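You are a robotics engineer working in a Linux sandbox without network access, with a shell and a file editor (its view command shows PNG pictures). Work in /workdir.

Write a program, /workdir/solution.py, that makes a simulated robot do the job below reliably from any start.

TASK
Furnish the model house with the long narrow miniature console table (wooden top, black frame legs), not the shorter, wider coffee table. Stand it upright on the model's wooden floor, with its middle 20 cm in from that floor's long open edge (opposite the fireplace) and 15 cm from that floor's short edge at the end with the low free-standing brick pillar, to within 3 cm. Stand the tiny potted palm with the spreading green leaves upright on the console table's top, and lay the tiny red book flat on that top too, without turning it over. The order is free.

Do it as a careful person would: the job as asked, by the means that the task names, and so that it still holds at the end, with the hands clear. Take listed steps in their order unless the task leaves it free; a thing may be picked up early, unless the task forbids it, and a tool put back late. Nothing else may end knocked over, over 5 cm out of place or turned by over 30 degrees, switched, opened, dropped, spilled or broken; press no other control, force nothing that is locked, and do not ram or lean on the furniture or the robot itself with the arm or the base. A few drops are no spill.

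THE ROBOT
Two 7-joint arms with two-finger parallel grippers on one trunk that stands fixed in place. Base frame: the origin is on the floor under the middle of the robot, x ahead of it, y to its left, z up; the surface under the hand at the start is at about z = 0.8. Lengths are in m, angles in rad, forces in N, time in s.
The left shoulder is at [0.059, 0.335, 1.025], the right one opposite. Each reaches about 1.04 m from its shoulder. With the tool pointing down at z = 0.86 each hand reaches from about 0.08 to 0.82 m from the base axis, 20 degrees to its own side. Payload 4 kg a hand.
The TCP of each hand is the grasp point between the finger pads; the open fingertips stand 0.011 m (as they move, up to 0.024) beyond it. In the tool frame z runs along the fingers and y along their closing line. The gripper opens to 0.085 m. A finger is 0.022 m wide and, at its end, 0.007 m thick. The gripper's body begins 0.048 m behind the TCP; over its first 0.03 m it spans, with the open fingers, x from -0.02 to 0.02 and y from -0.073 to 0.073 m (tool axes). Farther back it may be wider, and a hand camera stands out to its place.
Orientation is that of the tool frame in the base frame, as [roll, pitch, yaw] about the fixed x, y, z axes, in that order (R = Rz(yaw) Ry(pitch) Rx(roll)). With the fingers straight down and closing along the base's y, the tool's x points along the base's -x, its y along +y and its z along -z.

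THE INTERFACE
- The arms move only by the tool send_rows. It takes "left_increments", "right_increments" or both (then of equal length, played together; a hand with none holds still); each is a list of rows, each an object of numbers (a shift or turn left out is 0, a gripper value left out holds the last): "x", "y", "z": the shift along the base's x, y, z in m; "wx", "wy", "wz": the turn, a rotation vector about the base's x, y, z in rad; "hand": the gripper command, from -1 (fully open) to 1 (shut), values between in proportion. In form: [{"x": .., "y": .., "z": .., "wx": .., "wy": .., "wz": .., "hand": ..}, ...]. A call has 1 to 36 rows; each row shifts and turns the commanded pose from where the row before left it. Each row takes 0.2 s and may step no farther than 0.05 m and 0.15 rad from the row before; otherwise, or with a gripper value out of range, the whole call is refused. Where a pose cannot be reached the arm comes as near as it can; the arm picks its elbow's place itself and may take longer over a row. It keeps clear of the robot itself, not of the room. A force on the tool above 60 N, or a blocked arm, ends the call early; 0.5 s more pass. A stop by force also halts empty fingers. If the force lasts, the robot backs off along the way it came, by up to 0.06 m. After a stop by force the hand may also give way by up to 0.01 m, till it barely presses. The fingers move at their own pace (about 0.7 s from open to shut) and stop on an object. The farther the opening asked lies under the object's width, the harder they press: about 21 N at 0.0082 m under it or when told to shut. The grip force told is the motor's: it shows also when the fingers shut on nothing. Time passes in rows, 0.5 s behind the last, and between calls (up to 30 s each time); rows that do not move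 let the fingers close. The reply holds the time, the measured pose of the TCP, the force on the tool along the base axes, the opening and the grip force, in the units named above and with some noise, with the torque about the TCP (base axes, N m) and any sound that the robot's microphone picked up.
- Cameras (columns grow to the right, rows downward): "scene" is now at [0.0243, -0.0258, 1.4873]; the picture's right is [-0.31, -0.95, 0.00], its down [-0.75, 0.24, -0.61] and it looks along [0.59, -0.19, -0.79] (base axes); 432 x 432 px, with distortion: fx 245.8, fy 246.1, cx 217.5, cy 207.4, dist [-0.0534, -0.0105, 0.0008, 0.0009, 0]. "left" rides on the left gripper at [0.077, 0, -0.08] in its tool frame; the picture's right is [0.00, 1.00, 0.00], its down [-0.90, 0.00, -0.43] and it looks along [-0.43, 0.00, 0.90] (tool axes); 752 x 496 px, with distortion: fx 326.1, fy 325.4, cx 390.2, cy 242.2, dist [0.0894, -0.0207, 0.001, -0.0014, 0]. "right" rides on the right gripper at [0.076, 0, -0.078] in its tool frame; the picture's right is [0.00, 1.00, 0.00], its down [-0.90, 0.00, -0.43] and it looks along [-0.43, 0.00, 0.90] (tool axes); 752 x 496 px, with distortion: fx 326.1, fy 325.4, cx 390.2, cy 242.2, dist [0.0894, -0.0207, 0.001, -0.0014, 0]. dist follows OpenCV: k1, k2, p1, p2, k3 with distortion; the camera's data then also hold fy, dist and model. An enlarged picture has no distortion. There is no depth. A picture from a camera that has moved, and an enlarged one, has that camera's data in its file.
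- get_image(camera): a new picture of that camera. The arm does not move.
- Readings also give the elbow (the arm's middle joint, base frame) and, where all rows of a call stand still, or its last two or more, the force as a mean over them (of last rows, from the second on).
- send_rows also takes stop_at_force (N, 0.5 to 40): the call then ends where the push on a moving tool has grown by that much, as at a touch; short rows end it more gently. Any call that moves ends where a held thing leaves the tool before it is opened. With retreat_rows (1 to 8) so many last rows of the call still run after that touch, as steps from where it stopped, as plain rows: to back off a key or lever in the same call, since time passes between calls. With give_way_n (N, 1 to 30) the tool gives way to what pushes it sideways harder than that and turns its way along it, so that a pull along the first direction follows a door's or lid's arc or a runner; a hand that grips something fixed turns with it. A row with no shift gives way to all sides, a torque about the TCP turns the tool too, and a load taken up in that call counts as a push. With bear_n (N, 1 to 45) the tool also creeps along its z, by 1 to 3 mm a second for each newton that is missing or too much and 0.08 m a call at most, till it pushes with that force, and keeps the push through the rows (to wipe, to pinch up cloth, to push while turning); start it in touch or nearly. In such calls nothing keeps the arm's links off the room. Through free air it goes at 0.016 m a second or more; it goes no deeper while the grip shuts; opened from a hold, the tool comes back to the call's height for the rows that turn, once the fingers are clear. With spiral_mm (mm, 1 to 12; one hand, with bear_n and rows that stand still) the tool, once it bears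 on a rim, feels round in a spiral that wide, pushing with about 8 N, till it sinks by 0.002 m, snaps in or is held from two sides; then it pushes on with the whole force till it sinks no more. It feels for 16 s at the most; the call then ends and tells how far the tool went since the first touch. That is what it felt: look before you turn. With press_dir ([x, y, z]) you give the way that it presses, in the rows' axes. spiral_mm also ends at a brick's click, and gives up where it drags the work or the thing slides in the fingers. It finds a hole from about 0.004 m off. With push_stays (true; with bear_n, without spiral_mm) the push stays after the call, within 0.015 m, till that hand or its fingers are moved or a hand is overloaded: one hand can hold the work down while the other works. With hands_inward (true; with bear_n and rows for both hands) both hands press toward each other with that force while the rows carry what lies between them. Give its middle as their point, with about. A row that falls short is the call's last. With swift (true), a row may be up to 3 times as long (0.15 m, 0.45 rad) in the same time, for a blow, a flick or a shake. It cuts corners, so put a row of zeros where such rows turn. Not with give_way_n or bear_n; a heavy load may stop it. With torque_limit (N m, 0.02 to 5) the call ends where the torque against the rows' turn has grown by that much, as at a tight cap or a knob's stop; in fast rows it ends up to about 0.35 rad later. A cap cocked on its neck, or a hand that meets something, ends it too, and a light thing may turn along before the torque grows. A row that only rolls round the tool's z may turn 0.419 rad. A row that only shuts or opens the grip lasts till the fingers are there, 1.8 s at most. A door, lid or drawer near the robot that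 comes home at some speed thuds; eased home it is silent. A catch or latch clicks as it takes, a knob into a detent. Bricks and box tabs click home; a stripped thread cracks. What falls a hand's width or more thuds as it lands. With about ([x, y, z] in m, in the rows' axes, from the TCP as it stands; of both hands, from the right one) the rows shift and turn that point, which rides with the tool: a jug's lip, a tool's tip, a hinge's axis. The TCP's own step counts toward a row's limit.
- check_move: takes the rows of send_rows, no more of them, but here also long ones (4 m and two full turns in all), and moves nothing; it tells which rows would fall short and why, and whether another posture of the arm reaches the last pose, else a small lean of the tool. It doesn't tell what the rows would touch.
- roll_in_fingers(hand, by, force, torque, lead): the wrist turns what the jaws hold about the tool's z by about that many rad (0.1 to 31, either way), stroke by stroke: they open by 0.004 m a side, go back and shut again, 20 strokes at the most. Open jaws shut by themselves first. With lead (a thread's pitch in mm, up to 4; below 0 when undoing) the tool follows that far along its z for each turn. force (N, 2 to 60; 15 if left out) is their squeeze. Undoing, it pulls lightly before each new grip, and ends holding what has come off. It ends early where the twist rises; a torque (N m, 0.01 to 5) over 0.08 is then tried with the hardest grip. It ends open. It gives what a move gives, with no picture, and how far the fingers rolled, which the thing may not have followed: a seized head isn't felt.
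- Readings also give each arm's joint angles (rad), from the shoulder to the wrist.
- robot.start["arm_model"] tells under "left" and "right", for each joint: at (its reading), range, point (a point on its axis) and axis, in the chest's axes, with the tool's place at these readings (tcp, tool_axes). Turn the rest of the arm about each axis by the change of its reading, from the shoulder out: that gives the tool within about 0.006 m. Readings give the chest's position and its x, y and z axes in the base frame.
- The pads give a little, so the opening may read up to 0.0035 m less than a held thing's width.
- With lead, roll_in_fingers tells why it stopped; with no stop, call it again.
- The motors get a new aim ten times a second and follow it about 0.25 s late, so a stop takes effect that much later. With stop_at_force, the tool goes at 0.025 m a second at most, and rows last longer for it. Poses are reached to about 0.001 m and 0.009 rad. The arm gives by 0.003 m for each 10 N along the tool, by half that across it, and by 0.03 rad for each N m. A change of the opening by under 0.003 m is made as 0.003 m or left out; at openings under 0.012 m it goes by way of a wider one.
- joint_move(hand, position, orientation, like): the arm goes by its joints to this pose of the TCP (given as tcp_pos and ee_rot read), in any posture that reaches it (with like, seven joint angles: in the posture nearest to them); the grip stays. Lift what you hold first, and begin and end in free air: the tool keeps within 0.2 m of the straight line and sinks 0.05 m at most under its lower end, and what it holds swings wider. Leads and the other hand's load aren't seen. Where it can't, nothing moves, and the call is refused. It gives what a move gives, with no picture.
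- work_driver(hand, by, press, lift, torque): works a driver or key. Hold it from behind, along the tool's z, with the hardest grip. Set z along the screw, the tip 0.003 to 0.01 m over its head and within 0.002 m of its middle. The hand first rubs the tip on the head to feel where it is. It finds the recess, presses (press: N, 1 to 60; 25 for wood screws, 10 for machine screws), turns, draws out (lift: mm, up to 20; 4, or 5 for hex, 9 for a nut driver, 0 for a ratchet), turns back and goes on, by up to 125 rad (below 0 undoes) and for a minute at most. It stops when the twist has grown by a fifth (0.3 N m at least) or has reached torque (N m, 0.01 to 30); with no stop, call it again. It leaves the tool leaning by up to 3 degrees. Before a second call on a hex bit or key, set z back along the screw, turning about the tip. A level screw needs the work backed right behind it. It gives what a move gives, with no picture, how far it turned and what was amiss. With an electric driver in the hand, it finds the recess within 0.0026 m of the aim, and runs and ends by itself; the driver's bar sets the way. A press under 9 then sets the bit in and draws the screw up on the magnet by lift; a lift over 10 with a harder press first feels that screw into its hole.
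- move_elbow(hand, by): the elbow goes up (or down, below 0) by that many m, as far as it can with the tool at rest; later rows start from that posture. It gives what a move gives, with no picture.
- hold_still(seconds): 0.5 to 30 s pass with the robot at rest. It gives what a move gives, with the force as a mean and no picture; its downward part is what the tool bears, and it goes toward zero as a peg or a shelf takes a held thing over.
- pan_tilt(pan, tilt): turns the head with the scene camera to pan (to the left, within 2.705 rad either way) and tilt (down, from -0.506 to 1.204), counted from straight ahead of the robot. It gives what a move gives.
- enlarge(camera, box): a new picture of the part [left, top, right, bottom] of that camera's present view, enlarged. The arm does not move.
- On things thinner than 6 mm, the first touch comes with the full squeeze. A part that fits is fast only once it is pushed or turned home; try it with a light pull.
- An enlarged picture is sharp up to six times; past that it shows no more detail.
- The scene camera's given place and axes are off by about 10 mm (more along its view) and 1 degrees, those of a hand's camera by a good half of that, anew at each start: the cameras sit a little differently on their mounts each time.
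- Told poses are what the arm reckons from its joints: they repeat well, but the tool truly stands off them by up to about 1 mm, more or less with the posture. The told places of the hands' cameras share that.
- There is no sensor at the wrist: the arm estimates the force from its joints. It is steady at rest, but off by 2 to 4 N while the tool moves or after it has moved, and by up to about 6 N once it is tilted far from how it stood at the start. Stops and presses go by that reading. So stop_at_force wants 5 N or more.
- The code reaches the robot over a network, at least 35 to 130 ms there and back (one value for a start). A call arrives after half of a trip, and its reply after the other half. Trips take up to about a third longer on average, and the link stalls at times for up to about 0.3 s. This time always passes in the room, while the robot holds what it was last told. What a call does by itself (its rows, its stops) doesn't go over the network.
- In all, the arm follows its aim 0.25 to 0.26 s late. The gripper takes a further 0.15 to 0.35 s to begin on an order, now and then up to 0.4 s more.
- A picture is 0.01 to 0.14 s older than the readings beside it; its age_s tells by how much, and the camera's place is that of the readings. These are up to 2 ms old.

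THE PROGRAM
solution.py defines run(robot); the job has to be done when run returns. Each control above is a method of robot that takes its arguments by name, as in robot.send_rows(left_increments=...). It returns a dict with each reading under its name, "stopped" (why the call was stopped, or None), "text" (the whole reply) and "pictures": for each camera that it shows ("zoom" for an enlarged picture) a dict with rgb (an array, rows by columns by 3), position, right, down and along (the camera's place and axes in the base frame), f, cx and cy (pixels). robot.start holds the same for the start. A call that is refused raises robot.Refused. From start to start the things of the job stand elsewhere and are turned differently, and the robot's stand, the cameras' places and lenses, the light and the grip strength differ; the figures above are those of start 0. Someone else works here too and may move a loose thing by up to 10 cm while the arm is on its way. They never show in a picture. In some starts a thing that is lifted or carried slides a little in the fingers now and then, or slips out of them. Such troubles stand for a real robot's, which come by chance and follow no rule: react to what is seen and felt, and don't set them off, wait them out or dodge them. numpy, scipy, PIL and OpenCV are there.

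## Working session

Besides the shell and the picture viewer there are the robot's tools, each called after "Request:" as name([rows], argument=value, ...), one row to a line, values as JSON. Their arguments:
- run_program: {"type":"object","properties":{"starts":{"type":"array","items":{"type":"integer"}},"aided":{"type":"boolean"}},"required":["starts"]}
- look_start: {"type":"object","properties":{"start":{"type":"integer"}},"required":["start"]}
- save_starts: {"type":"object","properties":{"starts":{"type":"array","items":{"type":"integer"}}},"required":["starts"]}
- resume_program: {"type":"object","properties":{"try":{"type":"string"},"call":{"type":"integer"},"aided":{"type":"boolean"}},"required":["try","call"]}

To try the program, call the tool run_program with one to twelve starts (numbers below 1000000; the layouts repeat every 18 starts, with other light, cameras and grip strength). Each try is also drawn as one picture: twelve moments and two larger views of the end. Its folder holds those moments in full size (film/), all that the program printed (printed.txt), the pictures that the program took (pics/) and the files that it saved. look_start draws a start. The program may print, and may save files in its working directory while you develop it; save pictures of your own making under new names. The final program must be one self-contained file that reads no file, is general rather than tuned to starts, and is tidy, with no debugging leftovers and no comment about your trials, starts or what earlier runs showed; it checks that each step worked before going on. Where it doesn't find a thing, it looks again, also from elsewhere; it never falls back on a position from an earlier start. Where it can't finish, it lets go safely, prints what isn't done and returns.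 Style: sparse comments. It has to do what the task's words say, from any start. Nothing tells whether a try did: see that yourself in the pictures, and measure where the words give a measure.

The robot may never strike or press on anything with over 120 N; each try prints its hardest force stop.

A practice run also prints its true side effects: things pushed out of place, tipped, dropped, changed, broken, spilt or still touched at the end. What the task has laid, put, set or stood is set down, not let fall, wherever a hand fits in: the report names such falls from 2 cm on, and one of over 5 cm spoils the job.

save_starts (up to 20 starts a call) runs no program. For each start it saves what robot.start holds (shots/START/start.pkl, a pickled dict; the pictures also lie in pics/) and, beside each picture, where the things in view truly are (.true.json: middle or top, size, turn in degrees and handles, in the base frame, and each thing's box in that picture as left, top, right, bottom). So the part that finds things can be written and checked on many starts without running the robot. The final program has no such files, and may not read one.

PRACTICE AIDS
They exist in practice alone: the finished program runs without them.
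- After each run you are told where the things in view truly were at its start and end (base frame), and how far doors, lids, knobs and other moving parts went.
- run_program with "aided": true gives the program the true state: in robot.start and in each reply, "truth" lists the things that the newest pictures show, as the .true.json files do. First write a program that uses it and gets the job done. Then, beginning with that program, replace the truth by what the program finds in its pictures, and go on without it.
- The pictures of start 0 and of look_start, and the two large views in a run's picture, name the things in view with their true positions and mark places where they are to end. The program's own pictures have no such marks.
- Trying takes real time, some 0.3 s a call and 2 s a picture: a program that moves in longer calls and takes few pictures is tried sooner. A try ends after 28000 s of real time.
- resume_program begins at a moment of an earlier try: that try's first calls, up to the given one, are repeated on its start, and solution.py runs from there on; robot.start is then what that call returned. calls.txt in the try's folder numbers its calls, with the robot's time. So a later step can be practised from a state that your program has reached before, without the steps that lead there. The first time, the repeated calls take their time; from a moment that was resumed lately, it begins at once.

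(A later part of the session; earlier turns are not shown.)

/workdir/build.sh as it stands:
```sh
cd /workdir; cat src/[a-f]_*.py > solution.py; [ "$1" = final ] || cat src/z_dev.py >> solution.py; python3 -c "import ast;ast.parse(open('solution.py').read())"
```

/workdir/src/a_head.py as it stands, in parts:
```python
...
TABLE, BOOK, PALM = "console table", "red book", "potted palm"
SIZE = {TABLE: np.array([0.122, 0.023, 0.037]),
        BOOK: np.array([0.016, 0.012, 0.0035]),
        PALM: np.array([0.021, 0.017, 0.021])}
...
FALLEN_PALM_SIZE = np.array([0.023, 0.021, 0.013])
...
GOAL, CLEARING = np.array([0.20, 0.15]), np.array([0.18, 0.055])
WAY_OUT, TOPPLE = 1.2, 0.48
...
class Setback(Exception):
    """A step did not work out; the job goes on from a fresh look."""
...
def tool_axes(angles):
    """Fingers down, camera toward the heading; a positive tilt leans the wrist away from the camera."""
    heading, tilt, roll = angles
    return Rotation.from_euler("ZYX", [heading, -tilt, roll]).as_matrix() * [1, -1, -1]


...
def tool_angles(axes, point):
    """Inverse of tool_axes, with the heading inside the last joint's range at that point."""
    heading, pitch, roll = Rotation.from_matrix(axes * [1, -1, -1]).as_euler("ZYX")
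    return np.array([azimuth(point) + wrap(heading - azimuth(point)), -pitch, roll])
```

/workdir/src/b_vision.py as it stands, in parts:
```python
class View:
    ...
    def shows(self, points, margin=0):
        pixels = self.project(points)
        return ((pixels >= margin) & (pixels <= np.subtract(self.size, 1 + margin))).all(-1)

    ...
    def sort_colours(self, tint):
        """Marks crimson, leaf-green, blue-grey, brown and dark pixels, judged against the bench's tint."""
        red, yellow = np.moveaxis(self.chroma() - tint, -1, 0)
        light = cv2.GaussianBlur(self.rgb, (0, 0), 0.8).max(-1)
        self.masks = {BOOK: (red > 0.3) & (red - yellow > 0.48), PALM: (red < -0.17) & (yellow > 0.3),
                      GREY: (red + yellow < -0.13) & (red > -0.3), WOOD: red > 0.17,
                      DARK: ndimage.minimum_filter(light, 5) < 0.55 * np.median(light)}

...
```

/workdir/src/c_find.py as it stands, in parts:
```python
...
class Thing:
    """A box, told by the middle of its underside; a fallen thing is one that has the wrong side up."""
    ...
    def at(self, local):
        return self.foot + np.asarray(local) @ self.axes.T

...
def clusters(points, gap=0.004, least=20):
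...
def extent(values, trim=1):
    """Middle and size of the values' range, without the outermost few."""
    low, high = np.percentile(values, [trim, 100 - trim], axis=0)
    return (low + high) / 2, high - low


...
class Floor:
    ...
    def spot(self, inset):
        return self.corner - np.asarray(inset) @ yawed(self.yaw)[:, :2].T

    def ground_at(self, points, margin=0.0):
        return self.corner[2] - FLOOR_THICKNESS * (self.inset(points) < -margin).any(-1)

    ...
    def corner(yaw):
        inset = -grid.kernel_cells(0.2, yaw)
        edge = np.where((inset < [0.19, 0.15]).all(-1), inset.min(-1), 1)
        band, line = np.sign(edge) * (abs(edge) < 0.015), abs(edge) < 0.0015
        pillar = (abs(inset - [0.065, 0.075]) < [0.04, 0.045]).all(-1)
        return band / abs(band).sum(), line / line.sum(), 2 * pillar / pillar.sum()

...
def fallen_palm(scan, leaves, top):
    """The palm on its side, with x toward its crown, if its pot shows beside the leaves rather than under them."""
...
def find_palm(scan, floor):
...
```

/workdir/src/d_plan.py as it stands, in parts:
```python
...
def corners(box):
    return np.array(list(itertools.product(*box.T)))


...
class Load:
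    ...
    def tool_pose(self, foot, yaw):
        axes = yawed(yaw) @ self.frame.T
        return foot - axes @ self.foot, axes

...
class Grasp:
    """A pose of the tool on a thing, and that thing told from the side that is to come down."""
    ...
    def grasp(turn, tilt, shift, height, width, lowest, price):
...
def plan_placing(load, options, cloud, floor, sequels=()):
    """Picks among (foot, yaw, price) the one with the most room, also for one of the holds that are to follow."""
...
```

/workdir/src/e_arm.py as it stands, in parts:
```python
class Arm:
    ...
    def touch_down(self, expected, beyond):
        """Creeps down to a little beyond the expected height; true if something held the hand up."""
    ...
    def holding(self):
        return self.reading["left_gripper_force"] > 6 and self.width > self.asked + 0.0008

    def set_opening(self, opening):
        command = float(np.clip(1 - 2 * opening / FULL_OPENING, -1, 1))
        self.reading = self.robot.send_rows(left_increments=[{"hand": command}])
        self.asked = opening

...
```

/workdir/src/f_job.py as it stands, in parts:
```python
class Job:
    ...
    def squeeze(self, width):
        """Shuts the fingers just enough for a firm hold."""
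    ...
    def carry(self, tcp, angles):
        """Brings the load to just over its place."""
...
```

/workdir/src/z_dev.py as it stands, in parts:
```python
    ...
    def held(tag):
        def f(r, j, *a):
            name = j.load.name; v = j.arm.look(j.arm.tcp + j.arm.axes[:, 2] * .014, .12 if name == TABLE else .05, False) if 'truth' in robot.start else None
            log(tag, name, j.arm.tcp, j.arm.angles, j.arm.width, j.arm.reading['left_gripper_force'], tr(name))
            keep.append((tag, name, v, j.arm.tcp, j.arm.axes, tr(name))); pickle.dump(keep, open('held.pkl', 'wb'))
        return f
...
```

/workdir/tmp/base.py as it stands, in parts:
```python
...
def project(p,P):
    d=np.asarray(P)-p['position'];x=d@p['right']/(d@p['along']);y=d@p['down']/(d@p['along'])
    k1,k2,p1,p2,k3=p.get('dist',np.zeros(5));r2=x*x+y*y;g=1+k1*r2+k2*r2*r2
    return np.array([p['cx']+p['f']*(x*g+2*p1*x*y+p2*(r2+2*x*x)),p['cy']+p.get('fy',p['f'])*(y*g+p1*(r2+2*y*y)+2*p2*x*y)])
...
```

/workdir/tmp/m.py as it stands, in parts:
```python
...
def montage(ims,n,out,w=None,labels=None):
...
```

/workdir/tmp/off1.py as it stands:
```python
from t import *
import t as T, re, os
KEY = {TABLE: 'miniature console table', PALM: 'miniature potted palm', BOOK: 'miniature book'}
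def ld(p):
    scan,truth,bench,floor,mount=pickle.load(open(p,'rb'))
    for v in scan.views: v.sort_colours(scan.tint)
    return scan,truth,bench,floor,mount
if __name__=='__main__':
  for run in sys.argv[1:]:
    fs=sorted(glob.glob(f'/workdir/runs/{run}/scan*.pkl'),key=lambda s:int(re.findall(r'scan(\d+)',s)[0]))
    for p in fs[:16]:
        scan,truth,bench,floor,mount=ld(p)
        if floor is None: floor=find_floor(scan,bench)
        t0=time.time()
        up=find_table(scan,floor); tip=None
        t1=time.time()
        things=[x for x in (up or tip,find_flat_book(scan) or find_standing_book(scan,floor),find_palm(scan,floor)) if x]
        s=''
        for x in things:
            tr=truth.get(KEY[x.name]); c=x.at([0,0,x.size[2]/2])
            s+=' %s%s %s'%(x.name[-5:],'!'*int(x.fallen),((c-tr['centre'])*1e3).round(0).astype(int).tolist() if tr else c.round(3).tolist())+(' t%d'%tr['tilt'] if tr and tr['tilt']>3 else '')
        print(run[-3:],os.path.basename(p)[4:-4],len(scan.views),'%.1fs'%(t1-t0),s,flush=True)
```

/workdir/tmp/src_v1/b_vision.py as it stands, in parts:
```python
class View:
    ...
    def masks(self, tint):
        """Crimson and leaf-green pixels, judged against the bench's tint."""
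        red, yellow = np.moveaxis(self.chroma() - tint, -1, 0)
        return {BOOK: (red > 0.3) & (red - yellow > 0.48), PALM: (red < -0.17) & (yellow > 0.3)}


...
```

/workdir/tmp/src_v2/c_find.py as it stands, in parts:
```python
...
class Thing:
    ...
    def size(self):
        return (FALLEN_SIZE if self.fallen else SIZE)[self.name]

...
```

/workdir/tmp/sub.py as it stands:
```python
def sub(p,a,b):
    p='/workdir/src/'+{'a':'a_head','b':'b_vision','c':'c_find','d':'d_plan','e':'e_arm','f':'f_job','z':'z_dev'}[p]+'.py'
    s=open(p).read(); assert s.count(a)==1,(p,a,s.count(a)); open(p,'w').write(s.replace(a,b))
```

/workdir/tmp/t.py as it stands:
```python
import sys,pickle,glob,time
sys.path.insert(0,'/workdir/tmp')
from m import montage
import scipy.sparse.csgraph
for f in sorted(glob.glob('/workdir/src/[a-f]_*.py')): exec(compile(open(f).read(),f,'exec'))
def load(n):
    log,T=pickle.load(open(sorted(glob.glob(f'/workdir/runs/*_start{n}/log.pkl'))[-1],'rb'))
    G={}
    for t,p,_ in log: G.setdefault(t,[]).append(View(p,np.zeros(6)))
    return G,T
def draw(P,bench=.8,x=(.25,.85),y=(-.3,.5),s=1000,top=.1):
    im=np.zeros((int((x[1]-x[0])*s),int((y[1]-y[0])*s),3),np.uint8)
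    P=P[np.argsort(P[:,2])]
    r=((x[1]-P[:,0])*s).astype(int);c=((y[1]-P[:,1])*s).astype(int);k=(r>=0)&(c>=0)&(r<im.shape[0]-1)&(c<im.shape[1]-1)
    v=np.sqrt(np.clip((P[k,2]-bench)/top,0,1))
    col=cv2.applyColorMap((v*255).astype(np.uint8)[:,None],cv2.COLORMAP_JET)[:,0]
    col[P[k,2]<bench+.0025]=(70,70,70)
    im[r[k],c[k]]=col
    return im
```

```bash
cd /workdir/tmp && cat > v4.py <<'EOF'
from off1 import *
ims=[];lab=[]
K=pickle.load(open('/workdir/runs/027_start120/held.pkl','rb'))
for tag,name,v,tcp,axes,tr in K:
    if name==PALM: ims.append(v.rgb[...,::-1].copy()); lab.append(tag); print(tag,tr)
for n in (114,180,392):
    scan,truth,bench,floor,mount=ld(f'/workdir/runs/027_start120/scan{n if n!=114 else 147:03d}.pkl'); th=find_palm(scan,floor); print(truth[KEY[PALM]])
    for v in scan.views[::2]:
        u=v.project(th.at([0,0,.008])).astype(int); im=v.rgb[...,::-1].copy()
        for q in v.project(th.at(corners(th.size*np.array([[-.5,-.5,0],[.5,.5,1]])))): cv2.circle(im,tuple(np.int32(q)),1,(255,0,255),-1)
        ims.append(cv2.resize(im[u[1]-50:u[1]+50,u[0]-75:u[0]+75],None,fx=4,fy=4,interpolation=cv2.INTER_CUBIC)); lab.append(str(n))
montage(ims,4,'a.png',350,lab)
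EOF
python3 v4.py; grep -h "picked potted\|carried potted" ../runs/027*/dev.txt ../runs/025*/dev.txt | cut -c1-150
```

```text
picked ([0.706, 0.18, 0.811], -168.0, 0)
carried ([0.453, -0.1, 0.869], -92.0, 14)
picked ([0.457, -0.051, 0.82], -70.0, 74)
carried ([0.47, -0.003, 0.825], 106.0, 74)
{'name': 'miniature potted palm', 'centre': [0.706, 0.18, 0.811], 'size': [0.021, 0.017, 0.021], 'yaw': -168.0, 'tilt': 0, 'foot_top_z': [0.8, 0.821]}
{'name': 'miniature potted palm', 'centre': [0.462, -0.053, 0.819], 'size': [0.021, 0.017, 0.021], 'yaw': -86.0, 'tilt': 73, 'foot_top_z': [0.806, 0.833]}
{'name': 'miniature potted palm', 'centre': [0.458, -0.052, 0.819], 'size': [0.021, 0.017, 0.021], 'yaw': -89.0, 'tilt': 73, 'foot_top_z': [0.806, 0.833]}
#156 picked potted palm [0.7064, 0.1799, 0.8259] [-1.421, -0.0, -0.0016] 0.0203 21.9 ([0.706, 0.18, 0.811], -168.0, 0)
#159 carried potted palm [0.4535, -0.0991, 0.8827] [0.0, -0.002, 0.0004] 0.0192 19.7 ([0.453, -0.1, 0.869], -92.0, 14)
#457 picked potted palm [0.4558, -0.0557, 0.8368] [-1.636, -0.004, -0.0006] 0.0164 21.4 ([0.457, -0.051, 0.82], -70.0, 74)
#459 carried potted palm [0.4719, 0.0004, 0.8417] [1.449, -0.007, -0.0036] 0.0164 22.0 ([0.47, -0.003, 0.825], 106.0, 74)
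#183 picked potted palm [0.6539, 0.0854, 0.8247] [0.864, 0.002, 0.0016] 0.0192 14.0 ([0.648, 0.075, 0.806], 142.0, 74)
#185 carried potted palm [0.5268, -0.0939, 0.8458] [0.946, -0.005, -0.0066] 0.0192 20.2 ([0.522, -0.104, 0.828], 147.0, 75)
#215 picked potted palm [0.5263, -0.0911, 0.8376] [-1.908, 0.791, 0.0016] 0.0184 17.1 ([0.522, -0.105, 0.819], 148.0, 74)
#244 picked potted palm [0.5131, -0.0679, 0.8375] [-1.47, 0.792, 0.0056] 0.0205 19.7 ([0.514, -0.081, 0.818], -163.0, 79)
#274 picked potted palm [0.4953, -0.0708, 0.8371] [-2.204, -0.0, -0.0016] 0.0184 20.1 ([0.497, -0.068, 0.819], -50.0, 74)
#277 carried potted palm [0.5219, -0.1012, 0.8458] [1.196, -0.0, 0.0006] 0.0175 17.2 ([0.52, -0.106, 0.829], 129.0, 72)
#307 picked potted palm [0.5281, -0.0947, 0.8377] [-2.16, 0.793, 0.0016] 0.0184 15.9 ([0.521, -0.106, 0.819], 134.0, 74)
#310 carried potted palm [0.5253, -0.0884, 0.8485] [1.197, -0.567, -0.0006] 0.0184 21.1 ([0.519, -0.103, 0.831], -56.0, 4)
#339 picked potted palm [0.5207, -0.1039, 0.8366] [0.428, 0.002, 0.0006] 0.02 19.8 ([0.521, -0.104, 0.823], -56.0, 0)
#341 carried potted palm [0.5037, -0.1988, 0.8803] [0.014, -0.0, -0.0016] 0.02 19.2 ([0.504, -0.2, 0.867], -76.0, 2)
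#126 picked potted palm [0.5401, 0.0119, 0.8257] [-0.309, -0.0, 0.0016] 0.0165 20.9 ([0.54, 0.013, 0.811], 180.0, 0)
#128 carried potted palm [0.5034, -0.201, 0.8835] [-0.007, -0.0, -0.0016] 0.0165 20.6 ([0.503, -0.2, 0.868], -163.0, 0)
#210 picked potted palm [0.5499, 0.1119, 0.8274] [-0.988, -0.15, -0.0006] 0.0163 17.8 ([0.547, 0.113, 0.811], -31.0, 1)
#213 carried potted palm [0.501, -0.1973, 0.8852] [-3.141, -0.148, -0.0036] 0.0163 17.7 ([0.503, -0.197, 0.868], -154.0, 1)
#126 picked potted palm [0.6505, 0.0946, 0.8264] [0.105, 0.003, -0.0006] 0.016 18.0 ([0.651, 0.095, 0.811], -167.0, 0)
#128 carried potted palm [0.5035, -0.1475, 0.8839] [-0.007, -0.003, 0.0016] 0.016 17.8 ([0.504, -0.148, 0.869], -174.0, 0)
#127 picked potted palm [0.5165, 0.2892, 0.8248] [0.899, 0.002, -0.0016] 0.0163 17.5 ([0.518, 0.29, 0.811], 73.0, 0)
#156 picked potted palm [0.5297, 0.1001, 0.824] [1.084, -0.006, -0.0036] 0.0204 17.4 ([0.529, 0.096, 0.807], -25.0, 77)
#158 carried potted palm [0.4703, 0.0002, 0.8443] [1.196, -0.002, -0.0016] 0.0204 17.6 ([0.47, -0.004, 0.827], -19.0, 76)
#189 picked potted palm [0.4665, -0.0139, 0.8388] [1.222, 0.299, -0.0006] 0.0192 21.4 ([0.471, -0.004, 0.819], -18.0, 76)
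#191 carried potted palm [0.4454, -0.0348, 0.848] [1.199, 0.305, 0.0006] 0.0187 19.8 ([0.45, -0.025, 0.827], -19.0, 76)
#220 picked potted palm [0.4549, -0.0112, 0.8371] [-1.927, 0.784, 0.0016] 0.0204 17.0 ([0.451, -0.025, 0.819], -18.0, 77)
#223 carried potted palm [0.4746, 0.0082, 0.8491] [1.199, -0.574, 0.0006] 0.0204 17.1 ([0.469, -0.005, 0.831], 165.0, 1)
#252 picked potted palm [0.4678, -0.0048, 0.8378] [-1.763, -0.002, -0.0004] 0.0199 17.7 ([0.468, -0.005, 0.823], 165.0, 0)
#254 carried potted palm [0.4539, -0.1004, 0.8831] [-0.002, 0.004, -0.0016] 0.0199 19.0 ([0.454, -0.1, 0.868], -94.0, 0)
#273 picked potted palm [0.4207, 0.0784, 0.827] [-0.225, 0.298, -0.0016] 0.0195 17.8 ([0.423, 0.077, 0.811], -79.0, 2)
#276 carried potted palm [0.5034, -0.1509, 0.8826] [0.0, 0.302, 0.0016] 0.0195 19.3 ([0.506, -0.151, 0.866], -66.0, 2)
#156 picked potted palm [0.4518, 0.1955, 0.8268] [-1.225, -0.0, -0.0004] 0.0205 15.7 ([0.452, 0.194, 0.811], -158.0, 0)
#159 carried potted palm [0.4484, -0.2031, 0.8826] [-1.566, -0.002, 0.0006] 0.0205 16.4 ([0.449, -0.204, 0.867], -178.0, 0)
#164 picked potted palm [0.529, 0.2365, 0.8258] [-0.035, -0.148, -0.0056] 0.02 17.5 ([0.522, 0.238, 0.807], 97.0, 79)
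#167 carried potted palm [0.449, 0.0095, 0.845] [-1.669, -0.154, 0.0086] 0.02 17.5 ([0.452, 0.016, 0.826], 3.0, 79)
#259 picked potted palm [0.4517, 0.0295, 0.8375] [-1.48, 0.789, -0.0004] 0.0204 17.5 ([0.452, 0.016, 0.819], 4.0, 77)
#262 carried potted palm [0.4766, 0.0114, 0.8469] [1.202, -0.573, -0.0006] 0.0204 17.3 ([0.47, -0.003, 0.83], 164.0, 3)
#291 picked potted palm [0.4703, -0.002, 0.8378] [-1.66, 0.007, 0.0006] 0.02 17.5 ([0.47, -0.003, 0.823], 165.0, 0)
#293 carried potted palm [0.4537, -0.1008, 0.8822] [-0.005, 0.004, -0.0036] 0.02 17.4 ([0.454, -0.101, 0.867], -101.0, 0)
#126 picked potted palm [0.5286, 0.164, 0.8263] [-1.241, -0.0, 0.0036] 0.016 18.4 ([0.529, 0.163, 0.811], -61.0, 1)
#129 carried potted palm [0.4542, -0.1481, 0.8847] [-0.002, -0.0, -0.0016] 0.016 18.0 ([0.455, -0.148, 0.869], 10.0, 0)
#62 picked potted palm [0.4222, 0.0244, 0.8262] [-1.389, -0.005, 0.0016] 0.02 18.2 ([0.424, 0.025, 0.806], -143.0, 79)
#64 carried potted palm [0.4706, -0.052, 0.8462] [-2.19, -0.005, -0.0016] 0.02 18.7 ([0.472, -0.053, 0.826], 171.0, 79)
#93 picked potted palm [0.4763, -0.0404, 0.8375] [-1.931, 0.787, -0.0066] 0.0204 18.2 ([0.471, -0.053, 0.818], 172.0, 79)
#96 carried potted palm [0.4774, -0.0375, 0.8499] [1.201, -0.569, -0.0016] 0.02 17.7 ([0.473, -0.054, 0.834], 13.0, 9)
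#125 picked potted palm [0.4738, -0.0542, 0.8369] [-1.669, -0.0, -0.0016] 0.0196 17.2 ([0.474, -0.054, 0.823], 12.0, 0)
#127 carried potted palm [0.4547, -0.1495, 0.8822] [0.005, -0.0, 0.0036] 0.0196 17.1 ([0.454, -0.149, 0.868], 108.0, 0)
```

View /workdir/tmp/a.png

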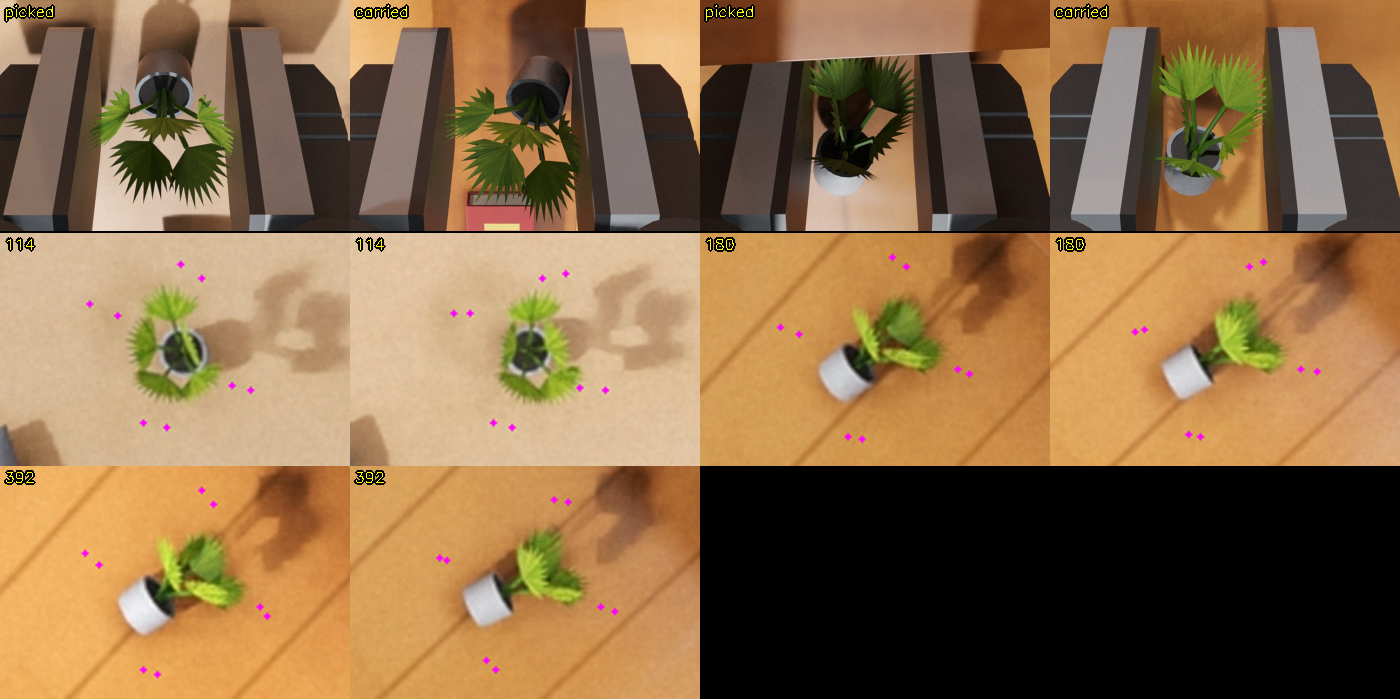

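```bash
cd /workdir/tmp && grep -n "no room" -B1 ../runs/027_start131/dev.txt | sed 's/.*( *. palm/palm/' | cut -c1-150; grep -n "grasp red\|touch\|missed\|picked red" ../runs/027_start126/dev.txt | cut -c1-130 | sed -n 2,14p; cat > h1.py <<'EOF'
from off1 import *
rows=[]
for f in sorted(glob.glob('/workdir/runs/0[12]*/held.pkl')):
    d=os.path.dirname(f); S=sorted(glob.glob(d+'/scan*.pkl'))
    if not S or int(os.path.basename(d)[:3])<14: continue
    try: K=pickle.load(open(f,'rb'))
    except Exception: continue
    tint=None
    for a,b in zip(K,K[1:]):
        if a[0]=='picked' and b[0]=='carried' and a[1]==PALM and a[2] is not None and a[5] and a[5][2]<20:
            if tint is None: tint=pickle.load(open(S[-1],'rb'))[0].tint
            M=[]
            for v in (a[2],b[2]): v.sort_colours(tint); M.append(v.masks[PALM])
            iou=(M[0]&M[1]).sum()/(M[0]|M[1]).sum()
            D=[ndimage.distance_transform_edt(~m) for m in M]
            far=min(np.mean(D[0][M[1]]>12),np.mean(D[1][M[0]]>12))
            rel=[(np.array(x[5][0])-x[3])@x[4] for x in (a,b)]
            rows.append((round(far,3),round(iou,2),d[-7:],a[5][2],b[5][2],((rel[1]-rel[0])*1e3).round().astype(int).tolist(),M[0].sum(),M[1].sum()))
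print(len(rows),M[0].shape)
for r in sorted(rows,reverse=True)[:14]: print(*r)
print('min iou of rest',min(r[1] for r in sorted(rows,reverse=True)[14:]),'max tilt',max(r[4] for r in sorted(rows,reverse=True)[14:]))
EOF
python3 h1.py
```

```text
palm!', [0.4516, 0.0156, 0.8069], 99, 0, ([0.452, 0.016, 0.819], 5.0, 77))
51:#188 SETBACK in take no room to take the potted palm
--
palm!', [0.4515, 0.0157, 0.8066], 99, 0, ([0.452, 0.016, 0.819], 5.0, 77))
68:#235 SETBACK in take no room to take the potted palm
17:#86 grasp red book [0.4617, 0.1518, 0.8232] [-0.8634, -0.0, 0.0] 0.016 0.026 left 0 rate 9.5
20:#91 touch True off 2.0
21:#94 SETBACK in take the fingers missed the red book
25:#114 grasp red book [0.4515, 0.1523, 0.8236] [-0.8631, -0.0, 0.0] 0.016 0.026 left 0 rate 11.6
28:#119 touch True off 1.8
29:#122 SETBACK in take the fingers missed the red book
33:#142 grasp red book [0.4391, 0.1452, 0.8229] [-0.8521, -0.0, 0.0] 0.016 0.026 left 0 rate 14.1
36:#147 touch True off 2.4
37:#150 SETBACK in take the fingers missed the red book
41:#170 grasp red book [0.4284, 0.1352, 0.8233] [-0.8586, -0.0, 0.0] 0.016 0.026 left 0 rate 14.1
44:#175 touch True off 0.6
45:#178 picked red book [0.4278, 0.1346, 0.8243] [-0.859, -0.0, -0.0026] 0.016 26.5 ([0.427, 0.135, 0.802], -49.0, 0)
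50:#182 touch True off 0.1
34 (497, 752)
1.0 0.0 tart117 0 6 [0, 0, 0] 0 18129
0.059 0.41 tart120 0 14 [0, 1, -1] 29583 29048
0.014 0.59 tart113 0 6 [1, 0, 0] 33757 30209
0.009 0.75 tart101 1 1 [0, 0, 1] 22133 20121
0.009 0.68 tart124 0 1 [-2, 1, 1] 17180 18910
0.005 0.74 tart119 1 1 [-1, 0, 0] 20666 20755
0.003 0.8 tart112 0 1 [1, -1, 1] 21518 19583
0.003 0.63 tart122 0 2 [0, 1, 0] 27832 28045
0.001 0.87 tart128 0 0 [0, 0, 0] 20371 19353
0.001 0.79 tart127 0 0 [0, 1, -1] 11617 11581
0.001 0.55 tart129 2 2 [0, -1, 1] 12640 20566
0.0 0.9 tart105 0 1 [0, 0, 1] 18248 17913
0.0 0.88 tart131 0 0 [-1, 0, 0] 23591 23773
0.0 0.88 tart121 0 1 [0, 0, 1] 21326 20830
min iou of rest 0.4 max tilt 2
numpy/_core/fromnumeric.py:3860: RuntimeWarning: Mean of empty slice.
  return _methods._mean(a, axis=axis, dtype=dtype,
numpy/_core/_methods.py:144: RuntimeWarning: invalid value encountered in scalar divide
  ret = ret.dtype.type(ret / rcount)
```

```bash
cd /workdir/tmp && cat > h2.py <<'EOF'
from off1 import *
pairs=[]
for f in sorted(glob.glob('/workdir/runs/0[12]*/held.pkl')):
    d=os.path.dirname(f); S=sorted(glob.glob(d+'/scan*.pkl'))
    if not S or int(os.path.basename(d)[:3])<14: continue
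    try: K=pickle.load(open(f,'rb'))
    except Exception: continue
    W=[float(re.findall(r'\] (0\.\d+) ',l)[0]) for l in open(d+'/dev.txt') if ' picked ' in l or ' carried ' in l]
    for k,(a,b) in enumerate(zip(K,K[1:])):
        if a[0]=='picked' and b[0]=='carried' and a[1]==PALM and a[2] is not None and a[5] and a[5][2]<20:
            pairs.append((d[-3:],a,b,pickle.load(open(S[-1],'rb'))[0].tint,W[k],W[k+1]))
pickle.dump(pairs,open('pairs.pkl','wb'))
print([(p[0],p[2][5][2],round((p[5]-p[4])*1e3,1)) for p in pairs if p[2][5][2]>2 or abs(p[5]-p[4])>.0003])
sel=sorted(pairs,key=lambda p:-p[2][5][2])[:9]
montage([x[2].rgb[...,::-1].copy() for p in sel for x in p[1:3]],6,'a.png',240,[f'{p[0]} {x[5][2]}' for p in sel for x in p[1:3]])
EOF
python3 h2.py
```

```text
[('113', 6, -0.4), ('117', 6, 0.0), ('120', 14, -1.1)]
```

View /workdir/tmp/a.png

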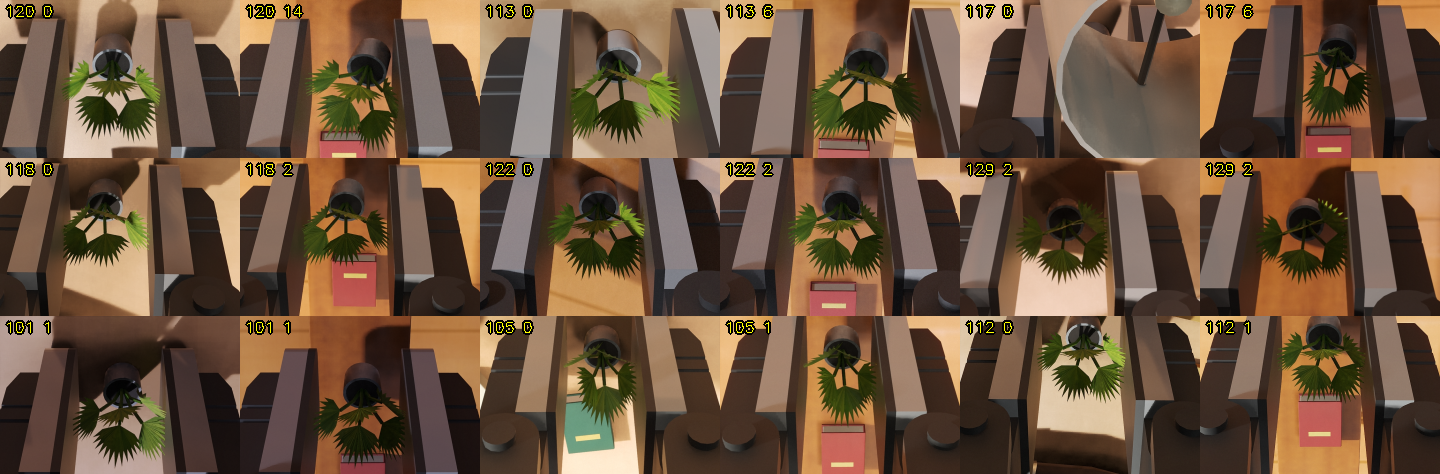

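```bash
cd /workdir/tmp && cat > e1.py <<'EOF'
from sub import sub
sub('f','''    def squeeze(self, width):
        """Shuts the fingers just enough for a firm hold."""
        arm = self.arm
        for under in (0.0035, 0.0067, 0.0099):
            arm.set_opening(max(width - under, 0))
            if (arm.holding() and arm.width > arm.asked + 0.0018) or width - under < 0.015:
                break
        return arm.holding()
''','''    def squeeze(self, thing, width):
        """Shuts the fingers step by step, just enough for a firm hold."""
        arm, narrowest = self.arm, 0.01 if thing.fallen else 0.015
        for opening in width - (0.0065 if thing.name == BOOK else 0.0035) - 0.0032 * np.arange(5):
            arm.set_opening(max(opening, 0))
            if opening < narrowest or (arm.holding() and arm.width > arm.asked + 0.0018):
                break
        return arm.holding()
''')
sub('f','self.squeeze(grasp.width - 0.003 * (name == BOOK))','self.squeeze(thing, grasp.width)')
sub('f','''        tcp, axes = self.load.tool_pose(*plan_placing(self.load, options, self.cloud, self.floor, sequels))
        self.carry(tcp, tool_angles(axes, tcp))
        if not self.arm.touch_down(tcp[2], 0.008):
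            raise Setback(f"nothing bears the {self.load.name}")
''','''        arm, load, width = self.arm, self.load, self.arm.width
        foot, yaw = plan_placing(load, options, self.cloud, self.floor, sequels)
        tcp, axes = load.tool_pose(foot, yaw)
        self.carry(tcp, tool_angles(axes, tcp))
        if load.name == PALM and foot[2] > self.floor.corner[2] + 0.02 and abs(arm.width - width) > 0.0007:
            raise Setback(f"the {PALM} has tilted in the fingers")
        if not arm.touch_down(tcp[2], 0.008):
            raise Setback(f"nothing bears the {load.name}")
''')
sub('c','''def fallen_palm(scan, leaves, top):''','''def fallen_palm(scan, leaves, top, ground):''')
sub('c','''    crown = extent(leaves)[0][:2]
''','''    crown, size = extent(leaves)[0][:2], FALLEN_PALM_SIZE
    top = max(top, ground + size[2] - 0.001)
''')
sub('c','''    return Thing(PALM, np.r_[pot, top - FALLEN_PALM_SIZE[2]] + 0.0075 * axes[:, 0], axes, FALLEN_PALM_SIZE, True, leaves)''','''    return Thing(PALM, np.r_[pot, top - size[2]] + 0.0075 * axes[:, 0], axes, size, True, leaves)''')
sub('c','''            return fallen_palm(scan, leaves, top) or Thing(PALM, foot, axes, SIZE[PALM], False, leaves)''','''            fallen = fallen_palm(scan, leaves, top, floor.ground_at(foot, -0.005))
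            return fallen or Thing(PALM, foot, axes, SIZE[PALM], False, leaves)''')
EOF
python3 e1.py && cat > p1.py <<'EOF'
from off1 import *
E={0:[],1:[]};bad=[]
fs=sorted(glob.glob('/workdir/runs/02[5-9]*/scan*.pkl'))
for p in fs[int(sys.argv[1])::2]:
    scan,truth,bench,floor,mount=pickle.load(open(p,'rb')); t=truth.get(KEY[PALM])
    if floor is None or not t or sum(v.shows(np.array(t['centre']),40) for v in scan.views)<4: continue
    for v in scan.views: v.sort_colours(scan.tint)
    th=find_palm(scan,floor); tag=p[14:17]+'_'+p[-15:-4].replace('/scan',':')
    if th is None or th.fallen!=(t['tilt']>40): bad.append((tag,t['tilt'],th and th.fallen)); continue
    E[int(th.fallen)].append(np.r_[(th.foot-t['centre'])*1e3])
for k in E: print(k,len(E[k]),np.percentile(E[k],[0,5,50,95,100],axis=0).round(1).tolist())
print(len(bad),bad[:20])
EOF
python3 p1.py 0 & python3 p1.py 1; wait
```

```text
0 39 [[-1.5, -1.7, -12.2], [-1.2, -1.0, -11.9], [-0.3, 0.1, -10.1], [1.0, 1.1, -9.0], [1.3, 1.2, -8.5]]
1 38 [[-1.1, -1.6, -8.8], [-1.0, -1.3, -8.1], [0.1, -0.2, -5.9], [0.9, 0.5, -3.5], [1.3, 0.6, -3.2]]
0 []
0 36 [[-1.3, -1.4, -12.7], [-0.9, -1.2, -12.4], [-0.0, -0.2, -10.5], [1.2, 0.8, -9.3], [1.5, 1.4, -8.4]]
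1 38 [[-1.0, -1.0, -8.8], [-0.7, -0.7, -8.4], [-0.2, -0.2, -7.0], [0.7, 0.5, -5.6], [1.2, 1.0, -5.1]]
3 [('027_120:480', 73, None), ('027_120:668', 73, None), ('027_131:140', 77, None)]
```

```bash
cd /workdir && grep -h "^#480 scan\|^#668 scan" runs/027_start120/dev.txt | grep -c palm; grep -h "^#140 scan" runs/027_start131/dev.txt | cut -c1-100; sh build.sh; cd tmp; cat > p2.py <<'EOF'
from off1 import *
for r,n in ((120,480),(120,668),(131,140)):
    scan,truth,bench,floor,mount=ld(f'/workdir/runs/027_start{r}/scan{n}.pkl'); c=np.array(truth[KEY[PALM]]['centre'])
    print([(len(l),((extent(l)[0]-c)*1e3).round().tolist(),(extent(l)[1]*1e3).round().tolist()) for l in clusters(scan.coloured[PALM],.005,5) if np.linalg.norm(l.mean(0)-c)<.03])
EOF
python3 p2.py
```

```text
0
#140 scan 4
[(69, [5.0, 4.0, -1.0], [7.0, 6.0, 11.0]), (30, [-3.0, -2.0, 2.0], [6.0, 8.0, 9.0]), (20, [-3.0, 7.0, -1.0], [5.0, 3.0, 5.0])]
[(70, [5.0, 5.0, -1.0], [7.0, 6.0, 11.0]), (18, [-2.0, -1.0, 1.0], [5.0, 8.0, 8.0]), (8, [-4.0, 7.0, -3.0], [1.0, 2.0, 3.0])]
[(60, [-4.0, -3.0, -2.0], [9.0, 10.0, 8.0]), (41, [4.0, 1.0, -1.0], [4.0, 4.0, 4.0]), (13, [-4.0, 7.0, -0.0], [4.0, 3.0, 3.0])]
```

Request:
resume_program(try="027_start120", call=162, aided=true)

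```text
start 120: the program ran to its end; ended at 544 s after 148 calls; force stops 0; side effects: none; picture: runs/028_start120/film.png
truly, at the start (base frame, m): miniature console table middle [0.557, 0.085, 0.818], turned 92.0 degrees; model right room floor top [0.435, -0.05, 0.812], turned 90.0 degrees; miniature potted palm middle [0.706, 0.18, 0.811], turned -168.0 degrees; miniature console top top [0.557, 0.085, 0.837], turned 92.0 degrees; miniature book middle [0.394, 0.253, 0.802], turned -104.0 degrees; miniature floor lamp middle [0.495, 0.25, 0.841], turned 90.0 degrees; miniature armchair middle [0.42, 0.195, 0.818], turned 170.0 degrees; miniature coffee table middle [0.54, 0.165, 0.81], turned 87.0 degrees; miniature vase middle [0.565, 0.22, 0.808], turned 90.0 degrees; miniature fruit bowl middle [0.565, 0.255, 0.804], turned 90.0 degrees; miniature grey sofa middle [0.456, -0.205, 0.832], turned 94.0 degrees; soft dusting brush middle [0.525, 0.346, 0.805], turned 179.0 degrees; floor veneer strip middle [0.38, 0.275, 0.801], turned -180.0 degrees; floor veneer strip middle [0.38, 0.307, 0.801], turned -178.0 degrees; miniature armchair middle [0.425, 0.115, 0.818], turned -175.0 degrees; miniature book middle [0.614, 0.237, 0.802], turned 100.0 degrees
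truly, at the end (base frame, m): miniature console table middle [0.45, -0.098, 0.831], turned 90.0 degrees; model right room floor top [0.435, -0.05, 0.812], turned 90.0 degrees; miniature potted palm middle [0.454, -0.098, 0.86], turned -90.0 degrees; miniature console top top [0.45, -0.098, 0.849], turned 90.0 degrees; miniature book middle [0.414, -0.096, 0.851], turned -90.0 degrees; miniature armchair middle [0.425, 0.115, 0.818], turned -175.0 degrees; miniature armchair middle [0.42, 0.195, 0.818], turned 170.0 degrees; miniature coffee table middle [0.54, 0.165, 0.81], turned 87.0 degrees; miniature rug middle [0.276, 0.138, 0.801], its own corners [[0.346, 0.083, 0.801], [0.347, 0.182, 0.801], [0.208, 0.19, 0.801], [0.207, 0.092, 0.801]], 100% lying open; miniature grey sofa middle [0.456, -0.205, 0.832], turned 94.0 degrees; miniature floor lamp middle [0.495, 0.25, 0.841], turned 90.0 degrees; model house middle [0.45, -0.31, 1.006], turned 90.0 degrees; floor veneer strip middle [0.382, 0.275, 0.801], turned -180.0 degrees; keep box lid middle [0.244, 0.3, 0.858], turned to -0.0 degrees (shut 0.0, open 105.0); floor veneer strip middle [0.38, 0.307, 0.801], turned -178.0 degrees; wooden keep box middle [0.24, 0.3, 0.827], turned 90.0 degrees
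truly, parts that move: keep box lid turns from 0 (shut) to 105 (open) degrees: -0 at the start, -0 to -0 on the way, -0 at the end; miniature lamp switch slides from 0 (shut) to 4 (open) mm: 0 at the start, 0 to 0 on the way, 0 at the end
Done.
```

```bash
cd /workdir/tmp && cat > e1.py <<'EOF'
from sub import sub
sub('c','clusters(scan.coloured[PALM], 0.005)','clusters(scan.coloured[PALM], 0.008)')
sub('d','''        return [Grasp(thing.at([-0.0036, 0, 0.0085]), thing.axes @ tool_axes([np.pi, 0.79, 0]), 0.021, 0, rest, 0, 0.0007)]
''','''        axes = thing.axes @ tool_axes([np.pi, 0.79, 0])
        return [Grasp(thing.at([-0.0036, 0, 0.0085]), axes, thing.size[1], 0, rest, 0, 0.0007)]
''')
sub('d','''        return [Grasp(thing.foot + axes @ [shift, 0, thing.size[2] - 0.0065], axes @ tool_axes([0, 0, 0]), thing.size[1],
                      300 * abs(shift), replace''','''        return [Grasp(thing.foot + axes @ [shift, 0, thing.size[2] - 0.0065], axes @ tool_axes([0, 0, 0]),
                      thing.size[1], 300 * abs(shift), replace''')
sub('f','''            return [(self.floor.spot(GOAL + shift), self.floor.yaw + k * np.pi / 2, 4 * (k % 2) + 400 * np.hypot(*shift))
''','''            floor = self.floor
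            return [(floor.spot(GOAL + shift), floor.yaw + k * np.pi / 2, 4 * (k % 2) + 400 * np.hypot(*shift))
''')
sub('f','''        options = []
        for shift, turn in''','''        floor, options = self.floor, []
        for shift, turn in''')
sub('f','options.append((self.floor.spot(CLEARING + shift), self.floor.yaw + WAY_OUT','options.append((floor.spot(CLEARING + shift), floor.yaw + WAY_OUT')
sub('f','''        self.undone = []
        if not table or table.axes[2, 2] < 0.985 or abs(table.axes[2, 0]) > 0.02 or np.linalg.norm(table.foot - goal) > 0.018:
            self.undone.append(TABLE)
''','''        level = table and table.axes[2, 2] > 0.985 and abs(table.axes[2, 0]) < 0.02
        self.undone = [] if level and np.linalg.norm(table.foot - goal) < 0.018 else [TABLE]
''')
EOF
python3 e1.py && (python3 p1.py 0 & python3 p1.py 1; wait); cd .. && sh build.sh && awk 'length>120{print FILENAME": "FNR": "length}' src/[a-f]*.py
```

```text
0 38 [[-1.3, -1.4, -12.7], [-0.9, -1.2, -12.4], [-0.0, -0.1, -10.6], [1.2, 0.8, -9.3], [1.5, 1.4, -8.4]]
1 43 [[-1.0, -1.4, -8.8], [-0.6, -0.6, -8.1], [-0.2, -0.3, -7.0], [0.8, 0.7, -5.3], [1.3, 1.0, -3.4]]
0 []
0 40 [[-1.5, -1.7, -12.2], [-1.2, -1.0, -11.9], [-0.3, 0.1, -10.1], [1.0, 1.1, -9.1], [1.3, 1.2, -8.5]]
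1 41 [[-1.1, -1.6, -8.8], [-1.0, -1.3, -8.1], [0.1, -0.3, -6.0], [0.8, 0.5, -3.6], [1.3, 0.6, -3.2]]
0 []
```

```bash
cd /workdir && sh build.sh final && wc -l solution.py && tail -18 solution.py && python3 -m pyflakes solution.py 2>&1 | head -5
```

```text
1343 solution.py
                return True
        return False


def run(robot):
    job = Job(robot)
    with contextlib.suppress(robot.Refused):
        job.arm.get_ready()
    while job.setbacks < 2 * TRIES:
        try:
            if not job.step():
                break
        except (Setback, robot.Refused) as setback:
            job.setbacks += 1
            print("Setback:", setback)
    with contextlib.suppress(Setback, robot.Refused):
        job.recover()
    print("Not done: " + ", ".join(job.undone) if job.undone else "Done.")
python3.13: No module named pyflakes
```

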